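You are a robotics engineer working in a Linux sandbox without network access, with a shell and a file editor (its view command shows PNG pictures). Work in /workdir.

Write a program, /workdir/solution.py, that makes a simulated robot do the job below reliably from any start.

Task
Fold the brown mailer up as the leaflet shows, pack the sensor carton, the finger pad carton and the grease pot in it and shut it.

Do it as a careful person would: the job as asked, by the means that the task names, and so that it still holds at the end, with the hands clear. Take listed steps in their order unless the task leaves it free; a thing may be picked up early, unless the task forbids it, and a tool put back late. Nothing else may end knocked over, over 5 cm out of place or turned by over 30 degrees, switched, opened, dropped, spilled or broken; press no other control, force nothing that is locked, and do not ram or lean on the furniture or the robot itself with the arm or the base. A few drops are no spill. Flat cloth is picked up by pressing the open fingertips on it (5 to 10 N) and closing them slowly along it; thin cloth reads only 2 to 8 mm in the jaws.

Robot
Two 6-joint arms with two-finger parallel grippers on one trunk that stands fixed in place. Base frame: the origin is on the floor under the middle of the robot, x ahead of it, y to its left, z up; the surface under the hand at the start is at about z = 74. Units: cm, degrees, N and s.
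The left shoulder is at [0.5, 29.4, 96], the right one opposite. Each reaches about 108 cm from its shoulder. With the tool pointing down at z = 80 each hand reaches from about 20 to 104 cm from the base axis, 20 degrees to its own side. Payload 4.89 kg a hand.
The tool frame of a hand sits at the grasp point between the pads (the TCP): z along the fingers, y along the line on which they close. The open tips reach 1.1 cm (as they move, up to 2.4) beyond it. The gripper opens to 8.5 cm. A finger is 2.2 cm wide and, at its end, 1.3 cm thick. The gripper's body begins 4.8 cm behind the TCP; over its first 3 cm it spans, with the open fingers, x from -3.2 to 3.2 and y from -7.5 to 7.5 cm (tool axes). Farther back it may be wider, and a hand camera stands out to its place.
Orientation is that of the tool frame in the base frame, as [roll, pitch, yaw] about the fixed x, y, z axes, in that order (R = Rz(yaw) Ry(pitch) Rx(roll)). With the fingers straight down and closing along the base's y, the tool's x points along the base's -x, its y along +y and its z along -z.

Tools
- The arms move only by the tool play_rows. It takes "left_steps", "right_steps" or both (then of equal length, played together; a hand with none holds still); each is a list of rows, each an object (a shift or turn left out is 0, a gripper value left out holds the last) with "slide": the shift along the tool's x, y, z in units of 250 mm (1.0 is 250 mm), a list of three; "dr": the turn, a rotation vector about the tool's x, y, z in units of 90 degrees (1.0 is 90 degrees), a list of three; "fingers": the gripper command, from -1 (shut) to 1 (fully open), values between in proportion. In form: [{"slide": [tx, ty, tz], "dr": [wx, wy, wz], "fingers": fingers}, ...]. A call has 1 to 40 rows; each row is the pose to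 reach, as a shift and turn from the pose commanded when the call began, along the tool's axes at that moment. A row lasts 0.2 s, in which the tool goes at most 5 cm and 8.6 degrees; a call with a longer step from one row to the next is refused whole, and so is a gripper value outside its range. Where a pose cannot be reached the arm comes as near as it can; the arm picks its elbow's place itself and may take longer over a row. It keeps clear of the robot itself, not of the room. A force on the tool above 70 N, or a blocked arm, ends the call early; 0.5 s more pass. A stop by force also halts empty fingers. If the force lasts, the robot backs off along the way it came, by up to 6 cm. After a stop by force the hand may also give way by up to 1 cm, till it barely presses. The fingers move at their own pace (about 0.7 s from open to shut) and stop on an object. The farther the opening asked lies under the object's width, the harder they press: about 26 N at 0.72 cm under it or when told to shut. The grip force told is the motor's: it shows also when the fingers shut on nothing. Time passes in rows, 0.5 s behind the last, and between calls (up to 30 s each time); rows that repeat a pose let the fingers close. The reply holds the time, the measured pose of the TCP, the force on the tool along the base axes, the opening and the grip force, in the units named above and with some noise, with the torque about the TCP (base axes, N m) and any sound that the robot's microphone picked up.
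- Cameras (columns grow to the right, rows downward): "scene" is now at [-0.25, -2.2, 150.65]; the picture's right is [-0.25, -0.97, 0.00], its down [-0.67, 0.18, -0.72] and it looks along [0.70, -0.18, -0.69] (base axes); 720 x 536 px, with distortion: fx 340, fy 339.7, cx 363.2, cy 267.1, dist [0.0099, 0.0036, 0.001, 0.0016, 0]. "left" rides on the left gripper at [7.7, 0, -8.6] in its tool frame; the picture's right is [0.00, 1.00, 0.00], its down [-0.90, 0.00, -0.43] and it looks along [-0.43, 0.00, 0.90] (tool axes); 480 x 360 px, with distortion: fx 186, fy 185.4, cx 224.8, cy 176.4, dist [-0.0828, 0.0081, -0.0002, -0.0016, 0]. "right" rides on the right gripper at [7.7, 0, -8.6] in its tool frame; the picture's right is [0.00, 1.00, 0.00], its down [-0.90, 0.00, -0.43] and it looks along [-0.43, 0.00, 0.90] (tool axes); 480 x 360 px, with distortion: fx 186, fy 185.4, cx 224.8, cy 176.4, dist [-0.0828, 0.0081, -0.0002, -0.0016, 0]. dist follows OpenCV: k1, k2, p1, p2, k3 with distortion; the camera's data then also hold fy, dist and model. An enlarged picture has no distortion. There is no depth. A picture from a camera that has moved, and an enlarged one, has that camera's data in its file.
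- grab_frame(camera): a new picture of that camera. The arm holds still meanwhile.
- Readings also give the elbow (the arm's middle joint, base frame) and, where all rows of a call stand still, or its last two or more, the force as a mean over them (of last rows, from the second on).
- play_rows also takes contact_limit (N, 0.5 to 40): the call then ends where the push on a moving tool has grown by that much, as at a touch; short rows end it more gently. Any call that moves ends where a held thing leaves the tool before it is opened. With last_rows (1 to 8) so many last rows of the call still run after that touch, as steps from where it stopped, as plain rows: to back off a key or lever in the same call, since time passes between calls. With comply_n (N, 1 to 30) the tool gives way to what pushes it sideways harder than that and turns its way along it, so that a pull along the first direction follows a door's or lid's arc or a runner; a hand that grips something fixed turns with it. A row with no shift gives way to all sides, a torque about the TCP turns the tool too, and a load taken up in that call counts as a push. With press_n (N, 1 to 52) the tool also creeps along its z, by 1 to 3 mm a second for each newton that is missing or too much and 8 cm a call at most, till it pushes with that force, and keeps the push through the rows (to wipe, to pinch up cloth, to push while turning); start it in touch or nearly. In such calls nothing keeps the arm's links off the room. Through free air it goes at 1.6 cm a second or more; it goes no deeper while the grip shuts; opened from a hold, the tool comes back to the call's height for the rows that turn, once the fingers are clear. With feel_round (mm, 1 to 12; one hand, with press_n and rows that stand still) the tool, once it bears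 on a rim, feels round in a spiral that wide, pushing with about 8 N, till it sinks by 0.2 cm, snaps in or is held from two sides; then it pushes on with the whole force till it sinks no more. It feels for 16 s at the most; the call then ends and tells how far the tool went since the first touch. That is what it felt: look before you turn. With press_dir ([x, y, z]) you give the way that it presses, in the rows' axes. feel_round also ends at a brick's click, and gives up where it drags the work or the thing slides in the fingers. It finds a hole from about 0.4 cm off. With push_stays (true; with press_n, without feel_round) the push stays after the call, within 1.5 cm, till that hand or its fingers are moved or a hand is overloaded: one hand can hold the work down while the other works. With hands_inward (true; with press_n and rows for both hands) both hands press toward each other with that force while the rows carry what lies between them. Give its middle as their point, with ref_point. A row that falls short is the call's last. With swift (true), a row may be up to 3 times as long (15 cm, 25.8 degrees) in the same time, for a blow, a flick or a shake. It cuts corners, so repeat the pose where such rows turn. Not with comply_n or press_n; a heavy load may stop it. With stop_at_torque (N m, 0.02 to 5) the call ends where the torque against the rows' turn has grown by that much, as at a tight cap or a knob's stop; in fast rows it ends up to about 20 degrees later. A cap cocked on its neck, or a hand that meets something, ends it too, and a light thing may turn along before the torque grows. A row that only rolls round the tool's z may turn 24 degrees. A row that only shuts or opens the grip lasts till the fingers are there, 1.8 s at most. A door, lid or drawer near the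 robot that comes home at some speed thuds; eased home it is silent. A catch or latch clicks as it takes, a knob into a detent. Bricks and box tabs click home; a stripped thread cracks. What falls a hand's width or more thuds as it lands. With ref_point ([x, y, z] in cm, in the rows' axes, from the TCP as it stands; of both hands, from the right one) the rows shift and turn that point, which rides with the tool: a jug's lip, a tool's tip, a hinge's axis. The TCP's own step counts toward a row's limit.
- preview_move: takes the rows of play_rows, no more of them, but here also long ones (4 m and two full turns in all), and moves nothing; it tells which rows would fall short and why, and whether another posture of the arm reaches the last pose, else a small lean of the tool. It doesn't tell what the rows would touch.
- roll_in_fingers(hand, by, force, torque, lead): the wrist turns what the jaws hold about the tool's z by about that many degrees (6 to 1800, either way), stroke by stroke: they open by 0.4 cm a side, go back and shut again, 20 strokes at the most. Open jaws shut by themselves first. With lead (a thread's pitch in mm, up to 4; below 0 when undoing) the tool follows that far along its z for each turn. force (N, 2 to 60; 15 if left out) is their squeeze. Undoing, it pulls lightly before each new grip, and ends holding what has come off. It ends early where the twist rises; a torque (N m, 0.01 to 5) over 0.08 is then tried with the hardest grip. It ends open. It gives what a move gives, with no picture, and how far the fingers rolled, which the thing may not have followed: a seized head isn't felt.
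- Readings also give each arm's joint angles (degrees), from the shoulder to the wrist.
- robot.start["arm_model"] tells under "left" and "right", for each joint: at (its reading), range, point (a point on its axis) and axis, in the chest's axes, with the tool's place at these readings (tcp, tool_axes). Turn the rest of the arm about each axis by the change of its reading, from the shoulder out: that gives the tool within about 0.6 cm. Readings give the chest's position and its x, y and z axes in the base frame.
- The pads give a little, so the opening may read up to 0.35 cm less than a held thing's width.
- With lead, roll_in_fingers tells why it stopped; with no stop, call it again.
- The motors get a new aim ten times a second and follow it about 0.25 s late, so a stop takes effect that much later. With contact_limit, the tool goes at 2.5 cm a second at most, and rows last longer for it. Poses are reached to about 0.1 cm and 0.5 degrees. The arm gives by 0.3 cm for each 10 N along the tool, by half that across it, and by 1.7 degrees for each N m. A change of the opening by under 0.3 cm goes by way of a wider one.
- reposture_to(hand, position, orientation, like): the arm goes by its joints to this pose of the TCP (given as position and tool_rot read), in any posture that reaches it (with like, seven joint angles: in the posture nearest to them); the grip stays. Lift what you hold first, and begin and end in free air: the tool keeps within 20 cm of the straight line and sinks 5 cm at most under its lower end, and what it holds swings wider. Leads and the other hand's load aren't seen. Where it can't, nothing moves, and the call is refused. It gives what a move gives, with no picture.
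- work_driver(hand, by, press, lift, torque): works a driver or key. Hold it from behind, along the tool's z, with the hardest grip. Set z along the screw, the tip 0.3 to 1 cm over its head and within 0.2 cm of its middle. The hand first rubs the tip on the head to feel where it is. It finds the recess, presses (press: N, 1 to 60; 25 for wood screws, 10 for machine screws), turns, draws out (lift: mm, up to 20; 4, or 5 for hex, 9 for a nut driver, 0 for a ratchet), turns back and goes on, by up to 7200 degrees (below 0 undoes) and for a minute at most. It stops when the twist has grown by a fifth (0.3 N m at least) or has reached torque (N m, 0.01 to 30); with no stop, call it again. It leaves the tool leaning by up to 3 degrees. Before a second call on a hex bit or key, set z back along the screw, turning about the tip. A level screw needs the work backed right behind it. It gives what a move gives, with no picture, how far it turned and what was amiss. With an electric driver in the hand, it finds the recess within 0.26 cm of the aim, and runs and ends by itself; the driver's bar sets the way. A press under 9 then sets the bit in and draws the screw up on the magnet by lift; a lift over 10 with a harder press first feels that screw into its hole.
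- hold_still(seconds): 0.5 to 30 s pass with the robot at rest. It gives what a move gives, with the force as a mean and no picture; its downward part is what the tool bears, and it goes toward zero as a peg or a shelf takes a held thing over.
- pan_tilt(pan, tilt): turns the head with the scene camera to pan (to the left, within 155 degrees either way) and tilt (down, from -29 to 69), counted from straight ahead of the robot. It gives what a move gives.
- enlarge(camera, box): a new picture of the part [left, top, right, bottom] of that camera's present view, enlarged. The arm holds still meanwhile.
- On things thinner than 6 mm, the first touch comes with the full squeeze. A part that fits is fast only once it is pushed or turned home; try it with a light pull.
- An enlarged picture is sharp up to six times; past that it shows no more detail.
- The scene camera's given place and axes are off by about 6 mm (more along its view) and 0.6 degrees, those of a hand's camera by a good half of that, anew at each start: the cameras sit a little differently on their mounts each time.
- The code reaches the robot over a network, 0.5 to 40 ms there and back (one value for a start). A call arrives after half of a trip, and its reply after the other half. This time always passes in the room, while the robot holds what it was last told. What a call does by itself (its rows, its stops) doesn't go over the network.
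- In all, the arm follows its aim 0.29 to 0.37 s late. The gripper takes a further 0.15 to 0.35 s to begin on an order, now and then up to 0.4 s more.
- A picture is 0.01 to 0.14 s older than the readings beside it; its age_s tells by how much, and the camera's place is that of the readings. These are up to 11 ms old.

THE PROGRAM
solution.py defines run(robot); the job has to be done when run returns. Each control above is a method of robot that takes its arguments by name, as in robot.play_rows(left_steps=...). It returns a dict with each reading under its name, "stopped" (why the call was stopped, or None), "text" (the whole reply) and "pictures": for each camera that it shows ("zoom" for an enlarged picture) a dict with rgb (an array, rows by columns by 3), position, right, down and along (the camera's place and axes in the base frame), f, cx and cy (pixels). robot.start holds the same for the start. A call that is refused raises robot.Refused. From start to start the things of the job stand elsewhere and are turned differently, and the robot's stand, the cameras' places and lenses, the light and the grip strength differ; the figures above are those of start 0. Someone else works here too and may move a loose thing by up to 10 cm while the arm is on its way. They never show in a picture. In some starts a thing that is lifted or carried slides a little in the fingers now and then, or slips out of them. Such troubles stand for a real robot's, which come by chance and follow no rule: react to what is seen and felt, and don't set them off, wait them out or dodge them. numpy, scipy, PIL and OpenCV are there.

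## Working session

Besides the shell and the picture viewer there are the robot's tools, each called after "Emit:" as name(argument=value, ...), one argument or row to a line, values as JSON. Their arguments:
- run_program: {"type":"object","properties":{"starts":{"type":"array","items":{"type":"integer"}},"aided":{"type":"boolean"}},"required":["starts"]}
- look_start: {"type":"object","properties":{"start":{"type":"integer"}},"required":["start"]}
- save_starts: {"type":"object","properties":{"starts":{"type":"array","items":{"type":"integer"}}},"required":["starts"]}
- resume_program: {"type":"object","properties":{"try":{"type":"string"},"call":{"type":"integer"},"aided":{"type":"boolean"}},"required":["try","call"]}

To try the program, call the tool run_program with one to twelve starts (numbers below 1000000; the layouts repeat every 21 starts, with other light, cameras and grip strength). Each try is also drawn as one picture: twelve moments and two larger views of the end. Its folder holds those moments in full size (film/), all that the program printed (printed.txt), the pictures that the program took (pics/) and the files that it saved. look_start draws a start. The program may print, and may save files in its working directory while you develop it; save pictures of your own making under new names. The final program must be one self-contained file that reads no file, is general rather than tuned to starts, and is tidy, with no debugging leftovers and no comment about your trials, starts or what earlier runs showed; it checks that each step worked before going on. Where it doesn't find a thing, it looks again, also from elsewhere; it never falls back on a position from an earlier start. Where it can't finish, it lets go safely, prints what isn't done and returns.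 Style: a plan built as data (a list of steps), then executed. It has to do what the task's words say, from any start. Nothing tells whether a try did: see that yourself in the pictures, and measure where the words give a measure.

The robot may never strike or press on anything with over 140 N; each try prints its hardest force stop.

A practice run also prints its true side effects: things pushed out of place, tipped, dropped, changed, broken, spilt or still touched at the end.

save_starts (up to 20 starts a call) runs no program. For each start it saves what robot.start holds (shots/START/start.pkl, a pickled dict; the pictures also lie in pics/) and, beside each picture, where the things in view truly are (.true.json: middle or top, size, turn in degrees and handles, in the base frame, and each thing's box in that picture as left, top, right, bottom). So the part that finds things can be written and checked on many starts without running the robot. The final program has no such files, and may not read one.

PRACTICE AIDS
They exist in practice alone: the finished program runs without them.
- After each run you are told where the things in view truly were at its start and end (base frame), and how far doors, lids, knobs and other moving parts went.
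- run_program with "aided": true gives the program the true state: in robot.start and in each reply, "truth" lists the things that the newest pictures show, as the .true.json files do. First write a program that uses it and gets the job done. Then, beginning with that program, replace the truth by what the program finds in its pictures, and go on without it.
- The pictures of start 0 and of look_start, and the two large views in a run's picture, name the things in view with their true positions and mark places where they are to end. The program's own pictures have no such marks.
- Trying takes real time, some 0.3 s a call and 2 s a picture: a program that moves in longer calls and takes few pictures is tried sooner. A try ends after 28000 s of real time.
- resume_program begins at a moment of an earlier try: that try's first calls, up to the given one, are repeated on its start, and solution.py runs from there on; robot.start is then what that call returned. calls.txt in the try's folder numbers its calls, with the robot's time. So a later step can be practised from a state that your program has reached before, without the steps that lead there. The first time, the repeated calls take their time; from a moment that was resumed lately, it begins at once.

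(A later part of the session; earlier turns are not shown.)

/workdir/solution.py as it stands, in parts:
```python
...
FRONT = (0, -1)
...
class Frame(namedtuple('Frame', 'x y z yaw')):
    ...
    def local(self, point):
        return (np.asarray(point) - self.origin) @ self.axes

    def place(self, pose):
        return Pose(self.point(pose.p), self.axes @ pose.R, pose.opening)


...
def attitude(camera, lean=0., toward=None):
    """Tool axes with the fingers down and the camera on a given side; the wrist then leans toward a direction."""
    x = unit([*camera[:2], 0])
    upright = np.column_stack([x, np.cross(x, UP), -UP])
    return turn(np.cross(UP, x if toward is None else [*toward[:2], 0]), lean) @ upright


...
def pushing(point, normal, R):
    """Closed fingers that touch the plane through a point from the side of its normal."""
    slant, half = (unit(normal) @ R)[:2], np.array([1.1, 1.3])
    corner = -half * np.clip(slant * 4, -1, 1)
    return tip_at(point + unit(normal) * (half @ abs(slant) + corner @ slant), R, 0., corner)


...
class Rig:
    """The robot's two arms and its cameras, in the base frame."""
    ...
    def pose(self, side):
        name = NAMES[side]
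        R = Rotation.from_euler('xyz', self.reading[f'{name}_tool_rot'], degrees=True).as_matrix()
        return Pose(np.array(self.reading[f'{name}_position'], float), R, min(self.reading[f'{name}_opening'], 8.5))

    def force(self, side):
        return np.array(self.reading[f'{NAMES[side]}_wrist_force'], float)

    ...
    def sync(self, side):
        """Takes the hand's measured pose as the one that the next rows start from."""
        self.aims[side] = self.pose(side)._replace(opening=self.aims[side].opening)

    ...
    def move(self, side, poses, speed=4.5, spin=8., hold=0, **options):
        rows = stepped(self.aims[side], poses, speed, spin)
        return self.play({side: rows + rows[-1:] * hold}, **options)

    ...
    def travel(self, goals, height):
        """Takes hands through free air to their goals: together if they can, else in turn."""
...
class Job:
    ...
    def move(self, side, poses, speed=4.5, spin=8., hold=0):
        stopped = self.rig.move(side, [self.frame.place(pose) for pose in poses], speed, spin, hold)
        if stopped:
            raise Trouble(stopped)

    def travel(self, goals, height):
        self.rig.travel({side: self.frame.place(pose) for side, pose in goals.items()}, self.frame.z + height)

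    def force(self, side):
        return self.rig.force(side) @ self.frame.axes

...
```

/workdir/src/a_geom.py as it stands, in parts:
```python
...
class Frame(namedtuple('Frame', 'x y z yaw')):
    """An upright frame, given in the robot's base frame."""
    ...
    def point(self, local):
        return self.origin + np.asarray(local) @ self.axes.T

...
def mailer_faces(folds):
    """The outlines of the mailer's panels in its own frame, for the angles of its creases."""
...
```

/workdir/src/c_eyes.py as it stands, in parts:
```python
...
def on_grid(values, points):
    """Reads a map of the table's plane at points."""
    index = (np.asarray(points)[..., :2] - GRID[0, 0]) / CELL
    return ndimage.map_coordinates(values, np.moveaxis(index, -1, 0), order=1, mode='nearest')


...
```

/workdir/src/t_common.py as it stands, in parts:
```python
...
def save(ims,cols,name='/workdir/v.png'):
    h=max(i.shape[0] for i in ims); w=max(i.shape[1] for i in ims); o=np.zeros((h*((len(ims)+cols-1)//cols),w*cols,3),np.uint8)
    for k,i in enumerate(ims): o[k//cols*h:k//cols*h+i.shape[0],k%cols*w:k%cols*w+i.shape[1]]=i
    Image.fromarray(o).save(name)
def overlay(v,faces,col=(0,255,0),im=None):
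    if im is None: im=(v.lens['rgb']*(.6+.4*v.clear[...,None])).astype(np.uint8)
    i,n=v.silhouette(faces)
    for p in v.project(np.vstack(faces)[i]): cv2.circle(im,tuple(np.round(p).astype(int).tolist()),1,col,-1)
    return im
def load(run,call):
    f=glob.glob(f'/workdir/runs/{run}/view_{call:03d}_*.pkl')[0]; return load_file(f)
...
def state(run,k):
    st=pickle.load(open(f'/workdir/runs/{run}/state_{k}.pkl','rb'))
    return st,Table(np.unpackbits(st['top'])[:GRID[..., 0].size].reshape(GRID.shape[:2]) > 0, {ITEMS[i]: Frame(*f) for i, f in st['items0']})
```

```bash
cd /workdir
cat > sec <<'EOF'
#!/bin/bash
# sec RUN from to
awk -v a="^== $2 " -v b="^== $3 " '$0~a{p=1} $0~b{p=0} p' /workdir/runs/$1/log.txt | grep -v '^==' | sed -E 's/^#([0-9]+) [0-9]+s /\1 /; s/  +/ /g' | cut -c1-${4:-110} | tr '\n' '|'; echo
EOF
chmod +x sec; echo S2; ./sec 042_start2 7 9; echo S11; ./sec 042_start11 1 9; echo S0;  ./sec 042_start0 9 99 90
```

```text
S2
146 held lF[3 -0 40]| probe 0.94 [-0.43 -0.01 -0.39]|154 42 -0.43|156 50|165 42 -1.19|167 50|173 42 -0.54|175 50|TROUBLE a flap did not lift ['roll_side_wall:1358', 'lift_flap:1270']|175 failed|178 end lF[-0 0 0] TF=20 e[-0.21 -0.40 1.1]|
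S11
#7 sight g scene 0.92 (55.1 16.3 -3.8) e[-1.60 -0.53 0]|#10 sight g left 0.93 (56.8 17.0 14.0) e[0.11 0.24 0]|#11 JUMP grease pot [56.7, 16.8, 75.2] [61.6, 22.1, 75.2] [57. 17. 80.] [ 47. -50. 104.]|13 gripped 0.01|#16 sight g left 0.94 (61.8 22.5 -2.4) e[0.21 0.36 0]|#19 sight g left 0.91 (61.5 22.3 7.0) e[-0.08 0.19 0]|22 gripped 3.92|24 set down 3.92 0.03|29 found 0.65 e[0.29 0.04 1.1]|table 74.05|#33 stop: row 36 (left hand): the held thing left the tool; the commanded |34 slid e[-1.52 2.34 28.2]|37 found 0.97 e[0.86 1.12 0.8]|40 found 0.65 e[0.25 0.06 1.0]|table 74.06|#45 stop: row 6 (left hand): the held thing left the tool; the commanded p|46 slid e[-0.17 2.21 17.2]|48 found 0.61 e[0.13 -0.05 0.8]|51 found 0.66 e[0.27 0.05 1.0]|table 74.05|#56 stop: row 4 (left hand): the held thing left the tool; the commanded p|57 slid e[0.19 0.70 2.9]|59 found 0.69 e[0.20 -0.11 0.5]|72 calibrated 1.00 [ 0.08 0.4 0. 0.89 -0.01 -0.58 0.54 -0.44 0.83 0.2 -0.16 0.45| -0.19 0.03 0.75 0.1 -0.19 0.06] e[-0.01 0.09 0.2]|77 held rF[3 -3 42]| probe 0.99 [-0.16 0.09 0.09]|82 42 -0.12 lF[-3 8 4] TF=42|84 50 lF[-1 4 1] TF=49|88 pinched lF[1 0 1] ro0.01 lo0.21 TF=90|92 on lid ro0.01 lo0.20 BW=87 L=4 TF=-0|94 over lF[2 -1 7] ro0.01 lo0.20 BW=162 L=-73 RBE=-74|101 found 0.88 back wall:95 lid:-40 tuck flap:21 rF[-0 -1 0] lF[-0 1 1] RBE=-41 e[0.01 0.11 0.1]|106 held rF[-0 1 41] BW=91 L=-35| probe 0.78 [-0.38 -0.29 -1.22]|#110 stop: row 4 (left hand): the force on the tool passed its limit at 70 |TROUBLE stopped in row 4 (left hand): the force on the tool passed its limit at 70 N (the readings are from af|110 failed rF[-1 -1 6]|113 end rF[0 -0 -0] LBE=-41 TF=20|
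S0
#242 sight s scene 0.00 None |#243 sight s scene 0.00 None |#246 sight s left 0.95 (96.5 7.4 81.0) e[-0.22 0.24 1]|#247 sight s scene 0.93 (96.7 7.5 80.3) e[-0.03 0.28 0]|#250 sight s left 0.97 (96.5 7.3 81.0) e[-0.20 0.14 1]|#251 JUMP sensor carton [96.7, 7.2, 75.1] [88.8, 3.4, 75.1] [95. 8. 80.] [ 47. -50. 104.]|253 gripped 0.00 TF=22|#256 sight s left 0.96 (88.8 3.5 76.6) e[-0.04 0.11 1]|#259 sight s left 0.97 (88.7 3.5 76.6) e[-0.06 0.11 1]|262 gripped 4.00|264 set down 4.00 0.00 lF[-0 0 3]|#267 sight s scene 0.94 (84.5 4.8 77.1) e[-0.06 0.28 0]|#270 sight s left 0.94 (84.5 4.6 77.1) e[-0.06 0.13 0]|273 gripped 3.99 lF[-1 0 -1]|#274 JUMP sensor carton [84.6, 4.6, 75.1] [79.7, 0.3, 75.1] [69. -9. 83.] [ 47. -50. 104.]|#274 stop: row 10 (left hand): the held thing left the tool; the commanded |SLIP sensor carton|#278 sight s left 0.00 None |#279 sight s scene 0.00 None |#280 sight s scene 0.95 (79.5 0.5 78.0) e[-0.20 0.19 1]|280 packed [-29.6 12.6 0. ]|#281 sight s scene 0.94 (79.6 0.5 77.3) e[-0.12 0.16 0]|#284 sight s left 0.97 (79.6 0.3 77.1) e[-0.11 0.04 0]|287 gripped 4.00 lF[0 0 3]|289 set down 4.00 0.00 lF[-0 -0 0] s(2.4 0.3 1.4 1)|#293 sight s left 0.93 (60.1 -28.3 76.5) e[-0.02 -0.00 -0]|293 packed [2.9 0.3 0. ] e[0.62 0.14 -0.5]|#297 JUMP sensor carton [60.1, -28.3, 75.3] [59.4, -30.8, 75.3] [ 61. -26. 77.] [ 47. -50.|297 spread s(4.9 0.2 1.3 -0)|#300 sight s left 0.95 (59.4 -30.7 76.1) e[0.00 0.05 0]|302 found 0.78 e[0.24 0.13 -0.8]|#303 sight f scene 0.00 None |#304 sight f scene 0.00 None |#307 sight f right 0.83 (100.6 -6.7 127.5) e[-0.07 0.04 -3]|#308 sight f scene 0.93 (100.8 -6.4 130.8) e[0.07 0.29 -0]|#311 sight f right 0.87 (100.6 -6.7 131.4) e[-0.09 0.04 0]|314 gripped 3.59|#315 JUMP brown mailer [60.4, -26.0, 74.1] [56.8, -25.4, 74.1] [ 47. 50.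 104.] [ 87. -14. |#315 JUMP sensor carton [59.4, -30.8, 75.3] [55.1, -29.9, 75.3] [ 47. 50. 104.] [ 87. -14.|#316 JUMP brown mailer [56.8, -25.4, 74.1] [54.8, -24.1, 74.1] [ 47. 50. 104.] [ 87. -14. |#316 JUMP sensor carton [55.1, -29.9, 75.3] [52.9, -28.6, 75.3] [ 47. 50. 104.] [ 87. -14.|316 set down 3.59 0.50 L=-57 TF=34 e[-0.32 -5.71 -11.9]|#319 sight f scene 0.91 (88.0 -12.6 131.3) e[-0.01 0.22 0]|#322 sight f right 0.87 (87.9 -12.7 131.8) e[-0.07 0.08 1]|325 gripped 3.64 rF[-0 1 3] L=-44|#326 JUMP sensor carton [52.9, -28.6, 75.3] [57.5, -30.4, 76.7] [ 47. 50. 104.] [ 61. -23.|327 set down 3.64 2.61 rF[0 1 -0] e[-0.13 -3.12 -10.7] s(4.9 2.3 2.7 -0) f(-3.1 3.2 3.6 11|#328 JUMP finger pad carton [61.5, -23.4, 77.6] [61.2, -23.0, 75.2] [ 47. 50. 104.] [ 62. |#331 sight f right 0.87 (61.5 -22.8 68.7) e[0.30 0.15 -0]|331 packed [-3.1 0.5 0. ] L=-39 e[-0.59 -2.47 -13.7] s(4.9 2.1 1.3 -0) f(-2.8 2.1 1.2 6)|#335 JUMP finger pad carton [61.2, -23.0, 75.2] [61.6, -20.5, 75.2] [ 47. 50. 104.] [ 61. |335 spread s(6.1 2.0 1.3 -0) f(-5.2 1.3 1.2 14)|#338 sight f right 0.92 (61.8 -20.3 78.0) e[0.21 0.16 1]|340 found 0.74 e[0.13 0.17 -0.3]|#341 sight g scene 0.93 (81.6 -55.3 6.5) e[0.11 0.10 0]|#344 sight g right 0.96 (81.5 -55.4 -0.9) e[-0.04 -0.01 0]|347 gripped 3.92|349 set down 3.92 1.17 g(-0.1 0.4 2.6 -79)|#353 sight g right 0.95 (58.6 -24.5 -2.4) e[0.08 0.16 0]|353 packed [-0.1 0.6 0. ] g(-0.1 0.4 1.4 -78)|355 found 0.72 e[0.13 0.17 -0.2]|356 found 0.86 lid:-47 tuck flap:16 e[0.14 0.16 -0.0]|359 held lF[-0 -1 23]| probe 0.98 [0.07 0.54 2.65]|363 pinched ro0.24 lo0.00 BW=87 TF=15|#366 stop: row 1 (right hand): the held thing left the tool; the commanded |TROUBLE stopped in row 1 (right hand): the held thing left the tool; the commanded pose is|366 failed L=-2|369 end lF[1 -0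 0] L=-13 TF=26|
```

```bash
cd /workdir; for s in 0 1 2 7 8 13 15; do grep -E '^   F' runs/042_start$s/log.txt | python3 -c "
import sys,numpy as np
F=np.array([[float(x) for x in l.split('[')[1].strip(' ]\n').split()] for l in sys.stdin]); print($s,*np.round(F[0::2]-F[1::2],1)[:,:2])"; done; grep -hE 'ear over' runs/042_start*/log.txt | grep -oE '[LR][BF]E=1[3-9][0-9]' | sort | tr '\n' ' '; echo; grep -h probe runs/042_start*/log.txt | awk '{print $2}' | sort | tr '\n' ' '; echo; grep -hE ' 42 | 50' runs/042_start{0,1,7,8,13,15}/log.txt | grep -E 's 50' | cut -d' ' -f4- | tr '\n' '|'; echo; ./sec 042_start13 9 99 100
```

```text
0 [-0.2 -2. ] [-0.9 -0.3] [ 0.4 -0.6] [0.7 1.4]
1 [-0.8 -0.2] [0.3 0.8] [-0.7 -0. ] [0.6 0.5]
2 [-0.3  1. ] [-0.9  0.1] [ 0.2 -0.8] [ 0.6 -0.2]
7 [-0.7 -1. ] [2.3 1.5] [-1.1  0.1] [0.4 0.5]
8 [ 0.1 -0.8] [-0.3  0.1] [ 0.2 -0.3] [-0.5  0.8]
13 [-0.2  0. ] [-0.3  2.3] [-0.6 -0.3] [ 0.3 -0.1] [-1.9  1. ] [-0.2 -0.2]
15 [ 0.2 -0.9] [0.5 1.3] [ 0.4 -0.8] [0.4 0.4]
LBE=151 LBE=156 LBE=159 LBE=161 LBE=162 LBE=162 LBE=168 LFE=163 LFE=164 LFE=165 LFE=166 LFE=167 LFE=168 LFE=168 RBE=155 RBE=156 RBE=158 RBE=159 RBE=160 RBE=161 RBE=163 RFE=158 RFE=162 RFE=163 RFE=163 RFE=166 RFE=169 RFE=172 
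0.40 0.58 0.64 0.69 0.78 0.82 0.83 0.84 0.84 0.85 0.89 0.89 0.93 0.93 0.93 0.93 0.94 0.94 0.94 0.95 0.95 0.95 0.96 0.96 0.98 0.99 1.00 1.00 1.00 1.00 1.00 1.00 1.00 1.00 1.00 1.00 1.00 1.00 1.00 1.00 1.00 1.00 1.00 1.00 1.00 
rF[1 3 0] TF=49|FW=42|LIW=36|rF[3 1 1] RIW=34|rF[1 4 1] TF=48||rF[1 -6 2] FW=43|lF[-2 -0 0] LOW=3|rF[2 2 1] RIW=37|rF[-1 4 1] TF=46|FW=47|lF[-1 -0 1] LOW=4|rF[-0 4 1] L=3 TF=45|rF[3 -9 5] FW=44|lF[-2 1 1] LIW=35|rF[2 -0 1] RIW=36|rF[0 4 1] TF=48|rF[0 -6 3] FW=46|lF[-2 1 1] LIW=35|rF[2 1 1] RIW=38|rF[1 5 1] TF=46|rF[-1 -6 2] FW=46|lF[-1 -0 0] LIW=36||LIW=36|rF[2 -0 2] ROW=3|
#229 sight s scene 0.00 None |#230 sight s scene 0.00 None |#233 sight s left 0.96 (83.9 8.0 91.7) e[-0.36 0.05 -0]|#236 sight s left 0.98 (84.0 7.7 92.2) e[-0.27 -0.24 0]|239 gripped 4.03 TF=20|241 set down 4.03 0.00 s(2.7 0.5 1.4 -0)|#245 sight s left 0.92 (61.0 -23.1 76.1) e[-0.11 -0.20 0]|245 packed [3.1 0.6 0. ] e[0.27 0.13 0.7]|#249 JUMP sensor carton [61.1, -22.9, 75.3] [60.5, -25.4, 75.3] [ 62. -20. 78.] [ 47. -50. 104.]|249 spread s(5.2 0.5 1.3 0)|#252 sight s left 0.93 (60.4 -25.6 76.9) e[-0.14 -0.25 -0]|254 found 0.68 e[-0.17 0.17 0.2]|#255 sight f scene 0.00 None |#256 sight f scene 0.00 None |#259 sight f left 0.90 (95.6 10.8 146.3) e[-0.43 0.06 2]|#260 sight f scene 0.93 (95.7 10.8 143.4) e[-0.35 0.12 -1]|#263 sight f left 0.93 (95.6 10.8 143.3) e[-0.36 0.05 -1]|266 gripped 5.39|268 set down 5.39 0.00|#271 sight f scene 0.94 (88.0 12.9 143.3) e[-0.34 0.11 0]|#274 sight f left 0.89 (88.3 12.5 144.2) e[0.02 -0.26 1]|277 gripped 3.61|279 set down 3.61 0.00 f(-2.4 0.7 1.2 0)|#283 sight f left 0.93 (62.2 -18.2 77.6) e[-0.24 -0.06 1]|283 packed [-2.4 0.6 0. ] LIW=51|#287 JUMP finger pad carton [62.4, -18.1, 75.2] [63.1, -15.1, 75.2] [ 62. -20. 77.] [ 47. -50. 104.]|287 spread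 s(6.0 0.5 1.3 0) f(-5.5 0.7 1.2 0)|#290 sight f left 0.91 (62.9 -15.1 77.4) e[-0.23 -0.01 0]|292 found 0.68 LWT=51 e[-0.17 0.18 0.2]|#293 sight g scene 0.93 (39.3 -36.1 -0.1) e[-0.25 0.02 0]|#296 sight g right 0.95 (39.4 -36.1 -2.6) e[-0.21 0.03 0]|299 gripped 4.01|301 set down 4.01 0.00 g(-0.1 0.5 1.5 68)|#305 sight g right 0.93 (61.6 -20.3 0.8) e[-0.11 -0.02 0]|305 packed [-0.2 0.6 0. ] lF[0 -2 -0]|307 found 0.68 e[-0.17 0.18 0.2]|308 found 0.70 lid:-46 tuck flap:22 e[-0.20 0.26 -0.2]|311 held lF[0 -2 23] LIW=60 LWT=61| probe 0.40 [-0.49 0.33 0.65]|315 pinched ro0.22 lo0.00 LBE=94 LFE=95|319 on lid ro0.19 lo0.00 LBE=97 LFE=98 L=1 TF=1|324 wing over lF[-2 1 -1] LBE=90 LIW=57 LLW=145 LOW=50| F [-1.6 1. -0.6]| F [ 0.3 -0. -0.7]|329 handed ro0.00 lo0.19 LLW=86 LWT=58|333 wing over RLW=145 e[-0.23 -0.03 0.2]| F [ 0.3 -0.5 -0.7]| F [ 0.5 -0.3 -0.7]|338 handed ro0.21 lo0.01 RLW=86 e[-0.21 0.16 0.2]|341 held lF[0 -1 20] LBE=86 LIW=46 LOW=47 LWT=72| probe 0.58 [-1.37 -0.6 -4.48]|347 tuck over rF[3 3 4] lF[-4 -1 21] ro0.19 lo0.01 BW=90 LBE=92 L=-51 TF=122|352 found 0.94 lid:-23 tuck flap:62 rF[-1 0 -0] LBE=99 L=-21 TF=65 e[-0.13 0.18 -0.3]|#355 JUMP sensor carton [60.2, -26.3, 75.3] [55.1, -25.6, 75.3] [60. -9. 81.] [ 57. -21. 87.]|#355 JUMP finger pad carton [62.9, -15.1, 75.2] [61.1, -15.7, 75.2] [60. -9. 81.] [ 57. -21. 87.]|#355 JUMP grease pot [61.6, -20.4, 75.4] [58.2, -20.4, 75.4] [60. -9. 81.] [ 57. -21. 87.]|355 143 rF[8 8 16] lF[-6 -4 22] LBE=105 LFE=104 LIW=57 LLW=81 LWT=63 L=22 e[0.45 -2.95 -16.6] s(6.1 |357 vee 143 64 rF[10 4 14] LBE=114 LFE=107 LIW=48 LOW=45 LWT=72 L=17 TF=102 f(-5.0 0.6 1.2 -2)|358 vee 143 80 rF[8 7 13] TF=115|359 vee 143 98 rF[5 8 10] L=22 TF=140|360 vee 144 116 rF[5 4 12] LLW=74 TF=151|361 vee 152 116 rF[5 10 22] lF[-9 -5 22] LBE=119 LLW=66 L=27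 TF=149 f(-4.7 0.8 1.2 -5)|362 vee 160 114 rF[2 6 25] LBE=124 LFE=111 LIW=45 LLW=49 LOW=42 LWT=77 L=36 TF=151|364 down 168 rF[6 14 30] LBE=132 LFE=116 LIW=39 LLW=46 LWT=82 L=39 TF=136 e[0.56 -3.35 -18.5] f(-3.9|365 down 175 rF[3 19 27] lF[-12 -7 20] LBE=135 TF=133|366 down 180 rF[4 14 18] LFE=119 LLW=41 L=44 TF=129 e[0.69 -3.61 -19.7] g(0.1 0.3 1.4 67)|#369 stop: row 7 (right hand): the held thing left the tool; the commanded |#371 JUMP brown mailer [55.0, -19.2, 74.1] [51.0, -34.4, 75.0] [57. -0. 90.] [ 49. -37. 91.]|#371 JUMP sensor carton [51.6, -24.2, 75.3] [45.1, -32.0, 75.9] [57. -0. 90.] [ 49. -37. 91.]|#371 JUMP finger pad carton [58.1, -17.2, 75.2] [54.2, -34.7, 76.2] [57. -0. 90.] [ 49. -37. 91.]|#371 JUMP grease pot [54.9, -19.5, 75.4] [50.8, -32.0, 76.0] [57. -0. 90.] [ 49. -37. 91.]|TROUBLE the mailer does not look as it should ['shut_lid:1524', 'expect:1056', 'find_mailer:1049']|373 failed rF[-0 -0 -0] lF[-1 0 0] LBE=92 LIW=58 LLW=61 L=-1 TF=172 e[15.70 -6.66 -88.7] s(6.2 -1.1 |377 end L=8 TF=101 e[15.86 -6.86 -90.7] s(6.3 -1.0 1.3 -1) f(-3.3 -0.2 1.2 -20) g(0.7 -2.1 1.4 65)|
```

```bash
cd /workdir; cat > src/t5.py <<'EOF'
import re
ims=[]
for run,step in (('042_start11',4),('042_start2',7),('042_start1',8),('042_start13',9),('042_start0',12),('042_start13',13)):
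    st,table=state(run,step); v=load(run,st['ncall']); F=Frame(*st['frame'])
    im=overlay(v,[F.point(f) for f in mailer_faces(st['folds'])]); ims.append(cv2.resize(im,None,fx=.62,fy=.62,interpolation=cv2.INTER_AREA))
    if step==4: print([np.round(on_grid(table.room,F.point([[u,w,0]])),1) for u,w in ((-2.6,-10),(-2.6,-11),(-2.6,-12))])
save(ims,3)
EOF
./ot t5.py
```

```text
[array([5.]), array([4.3]), array([3.5])]
```

View /workdir/v.png

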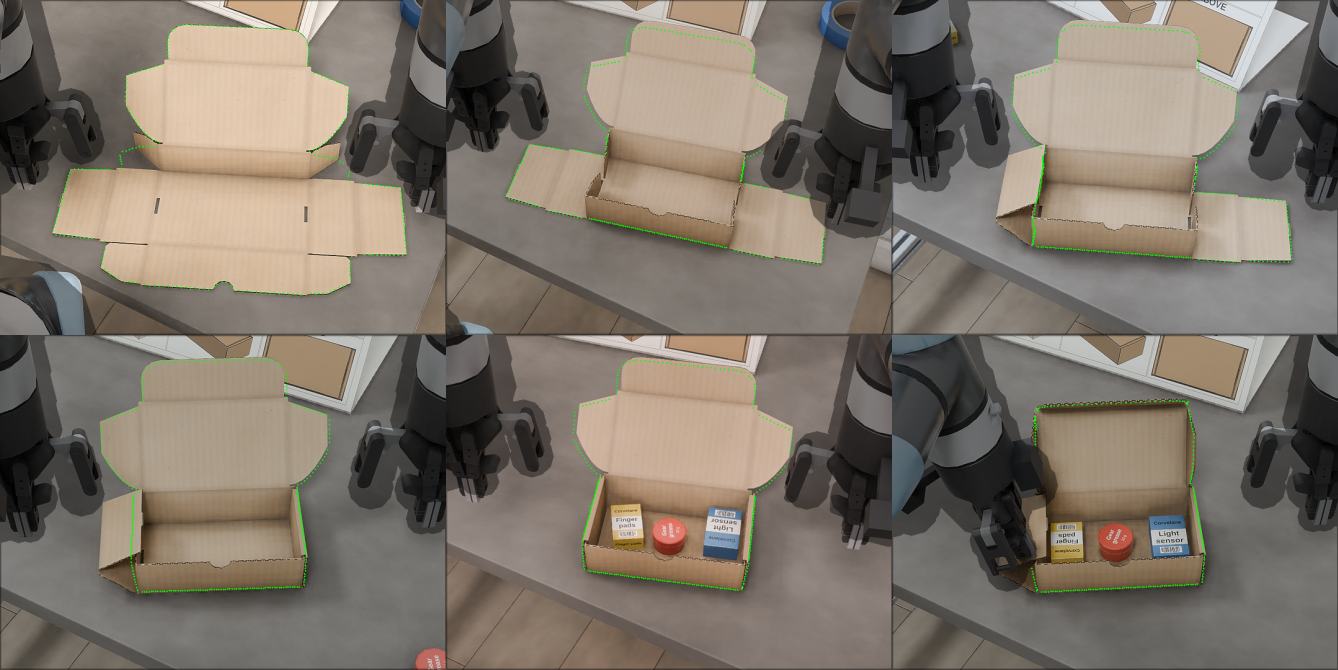

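```bash
cd /workdir; cat > src/e1.py <<'EOF'
def noted(*a): pass
def unsafe(*a): print('unsafe')
def run(robot):
    rig = Rig(robot); s = -1
    for F in (Frame(46.7, 29., 74., -67.), Frame(52., 22., 74., -75.)):
        def at(d, z): return F.place(pushing(np.array([-2.6, -10.3 - d, z]), (0, -1, 0), attitude(FRONT)))
        def pr(tag, st): print(tag, np.round(F.local(rig.pose(s).tip)[1:], 2), np.round(rig.force(s) @ F.axes), st and st[:70])
        rig.travel({s: at(.8, 2.)}, 86)
        for rep in range(2):
            pr('a', rig.move(s, [at(.8, .5)], 1.5, hold=2)); rig.sync(s)
            pr('b', rig.move(s, [at(.5, -.03)], .3))
            for d in (-.25, -.45, -.65, -.85):
                st = rig.move(s, [at(d, -.03)], .3, hold=2); pr(d, st)
                if st: break
            rig.move(s, [at(0, 1.)], .3)
        print(rig.reading['left_joint angles'])
EOF
cat src/[a-d]_*.py src/e1.py > solution.py; sed -n 105,111p runs/042_start11/calls.txt
```

```text
105 246.9 s play_rows
106 248.7 s play_rows
107 248.7 s grab_frame
108 250.8 s play_rows
109 252.0 s play_rows
110 253.3 s play_rows
111 255.0 s play_rows
```

Emit:
run_program(
  starts=[11],
  aided=true,
)

```text
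start 11: the program ran to its end; ended at 38 s after 24 calls; force stops 2, the hardest at 70 N; side effects: none; picture: runs/043_start11/film.png
truly, at the start (base frame, cm): brown mailer middle [60.6, 52.3, 74.1], turned 95.0 degrees; sensor carton middle [54.8, 79.3, 75.1], turned 178.0 degrees; brown mailer inside top [60.2, 52.2, 74.2], turned 95.0 degrees; finger pad carton middle [44.0, 76.5, 75.0], turned -173.0 degrees; grease pot middle [56.7, 16.8, 75.2], turned 169.0 degrees; brown mailer right lid wing middle [44.4, 61.2, 74.1], turned to 0.0 degrees (shut 90.0, open 0.0); brown mailer left inner wall middle [62.0, 35.0, 74.1], turned to -0.0 degrees (shut 90.0, open 0.0)
truly, at the end (base frame, cm): brown mailer middle [60.6, 52.3, 74.1], turned 95.0 degrees; sensor carton middle [54.8, 79.3, 75.1], turned 178.0 degrees; brown mailer inside top [60.2, 52.2, 74.2], turned 95.0 degrees; finger pad carton middle [44.0, 76.5, 75.0], turned -173.0 degrees; grease pot middle [56.7, 16.8, 75.2], turned 169.0 degrees; brown mailer left lid wing middle [46.1, 40.9, 74.1], turned to 0.0 degrees (shut 90.0, open 0.0); brown mailer left back ear middle [54.0, 40.7, 74.1], turned to 0.0 degrees (shut 90.0, open 0.0); brown mailer left inner wall middle [62.0, 35.0, 74.1], turned to -0.0 degrees (shut 90.0, open 0.0); brown mailer left wall top middle [61.8, 37.8, 74.1], turned to -0.0 degrees (shut 90.0, open 0.0); brown mailer left outer wall middle [61.6, 40.6, 74.1], turned to -0.0 degrees (shut 90.0, open 0.0); brown mailer tuck flap middle [38.1, 50.5, 74.1], turned to -0.0 degrees (shut 90.0, open 0.0); brown mailer lid middle [45.4, 51.0, 74.1], turned to -0.0 degrees (shut 90.0, open 0.0); brown mailer back wall middle [53.0, 51.7, 74.1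], turned to -0.0 degrees (shut 90.0, open 0.0); brown mailer left front ear middle [69.0, 41.9, 74.1], turned to -0.0 degrees (shut 90.0, open 0.0); brown mailer right lid wing middle [44.4, 61.2, 74.1], turned to 0.0 degrees (shut 90.0, open 0.0); brown mailer front wall middle [68.3, 52.9, 74.1], turned to 0.0 degrees (shut 90.0, open 0.0)
truly, parts that move: brown mailer right lid wing turns from 90 (shut) to 0 (open) degrees: 0 at the start, 0 to 0 on the way, 0 at the end; brown mailer left inner wall turns from 90 (shut) to 0 (open) degrees: -0 at the start, -0 to -0 on the way, -0 at the end; brown mailer left lid wing turns from 90 (shut) to 0 (open) degrees: 0 at the start, 0 to 0 on the way, 0 at the end; brown mailer left back ear turns from 90 (shut) to 0 (open) degrees: 0 at the start, 0 to 0 on the way, 0 at the end; brown mailer tuck flap turns from 90 (shut) to 0 (open) degrees: -0 at the start, -0 to -0 on the way, -0 at the end; brown mailer lid turns from 90 (shut) to 0 (open) degrees: -0 at the start, -0 to -0 on the way, -0 at the end; brown mailer left wall top turns from 90 (shut) to 0 (open) degrees: -0 at the start, -0 to -0 on the way, -0 at the end; brown mailer left outer wall turns from 90 (shut) to 0 (open) degrees: -0 at the start, -0 to -0 on the way, -0 at the end
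a [-12.43   0.38] [ 0. -1.  0.] None
b [-1.197e+01 -1.000e-02] [-1. -1.  3.] None
-0.25 [-1.142e+01  1.000e-02] [ 0. -1.  1.] stopped in row 5 (left hand): the force on the tool passed its limit a
a [-12.2    0.51] [-2. -1. -1.] None
b [-1.185e+01 -1.000e-02] [0. 1. 3.] None
-0.25 [-11.46   0.07] [-0. -1.  1.] stopped in row 4 (left hand): the force on the tool passed its limit a
[3.2, 8.0, 0.0, 151.0, 159.0, 89.9, 26.1]
a [-12.16   0.59] [ 1.  1. -1.] None
b [-1.198e+01 -1.000e-02] [-0.  1.  0.] None
-0.25 [-11.23  -0.02] [-0.  0. -0.] None
-0.45 [-11.02  -0.02] [ 0.  0. -1.] None
-0.65 [-10.81  -0.02] [ 1. -0.  0.] None
-0.85 [-10.57  -0.02] [-1. -0.  1.] None
a [-12.25   0.55] [-0.  0.  1.] None
b [-11.9  -0. ] [-1.  0.  2.] None
-0.25 [-11.21  -0.  ] [ 1. -1.  2.] None
-0.45 [-11.01  -0.04] [-0. -0.  0.] None
-0.65 [-10.87  -0.  ] [-0.  0.  0.] None
-0.85 [-1.067e+01 -1.000e-02] [-0. -1.  1.] None
[11.4, 14.8, 0.0, 139.9, 154.7, 90.0, 26.7]
```

```bash
cd /workdir && ls && wc -l src/* && cat build
```

```text
__pycache__
bev.py
build
dev
dt
exp
geo0.py
lg
m0.png
m1.png
mk
mont.py
ot
pics
rect.py
rect_raw.png
runs
sec
shots
show_true.py
solution.py
src
start0
sub.py
v.png
v2.png
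  256 src/a_geom.py
  111 src/b_poses.py
  278 src/c_eyes.py
  171 src/d_rig.py
   16 src/e1.py
    8 src/e2.py
  137 src/e_plans.py
  583 src/f_job.py
   42 src/g_run.py
   11 src/t1.py
   16 src/t2.py
    9 src/t3.py
   17 src/t4.py
    7 src/t5.py
   15 src/t6.py
   31 src/t_common.py
   90 src/x_debug.py
 1798 total
#!/usr/bin/env python3
"""build [final] [until=N] [resume=RUN:STEP]"""
import sys,glob,re,py_compile,pickle
a=dict((x.split('=')+[''])[:2] for x in sys.argv[1:])
t=''.join(open(f).read() for f in sorted(glob.glob('/workdir/src/[a-g]_*.py')))
if 'final' in a:
    t=''.join(l for l in t.splitlines(True) if not l.rstrip().endswith('#D'))
    t=re.sub(r'\n{4,}','\n\n\n',t)
else:
    st=None
    if 'resume' in a:
        run,k=a['resume'].split(':'); d=glob.glob(f"/workdir/runs/{run}*")[0]; st=open(f'{d}/state_{k}.pkl','rb').read(); print('try',d.split('/')[-1],'call',pickle.loads(st)['ncall'])
    t+=open('/workdir/src/x_debug.py').read()+f"RESUME = {st!r}\nUNTIL = {a.get('until',99)}\n"
open('/workdir/solution.py','w').write(t); py_compile.compile('/workdir/solution.py',doraise=True); print(len(t.splitlines()),'lines')
```

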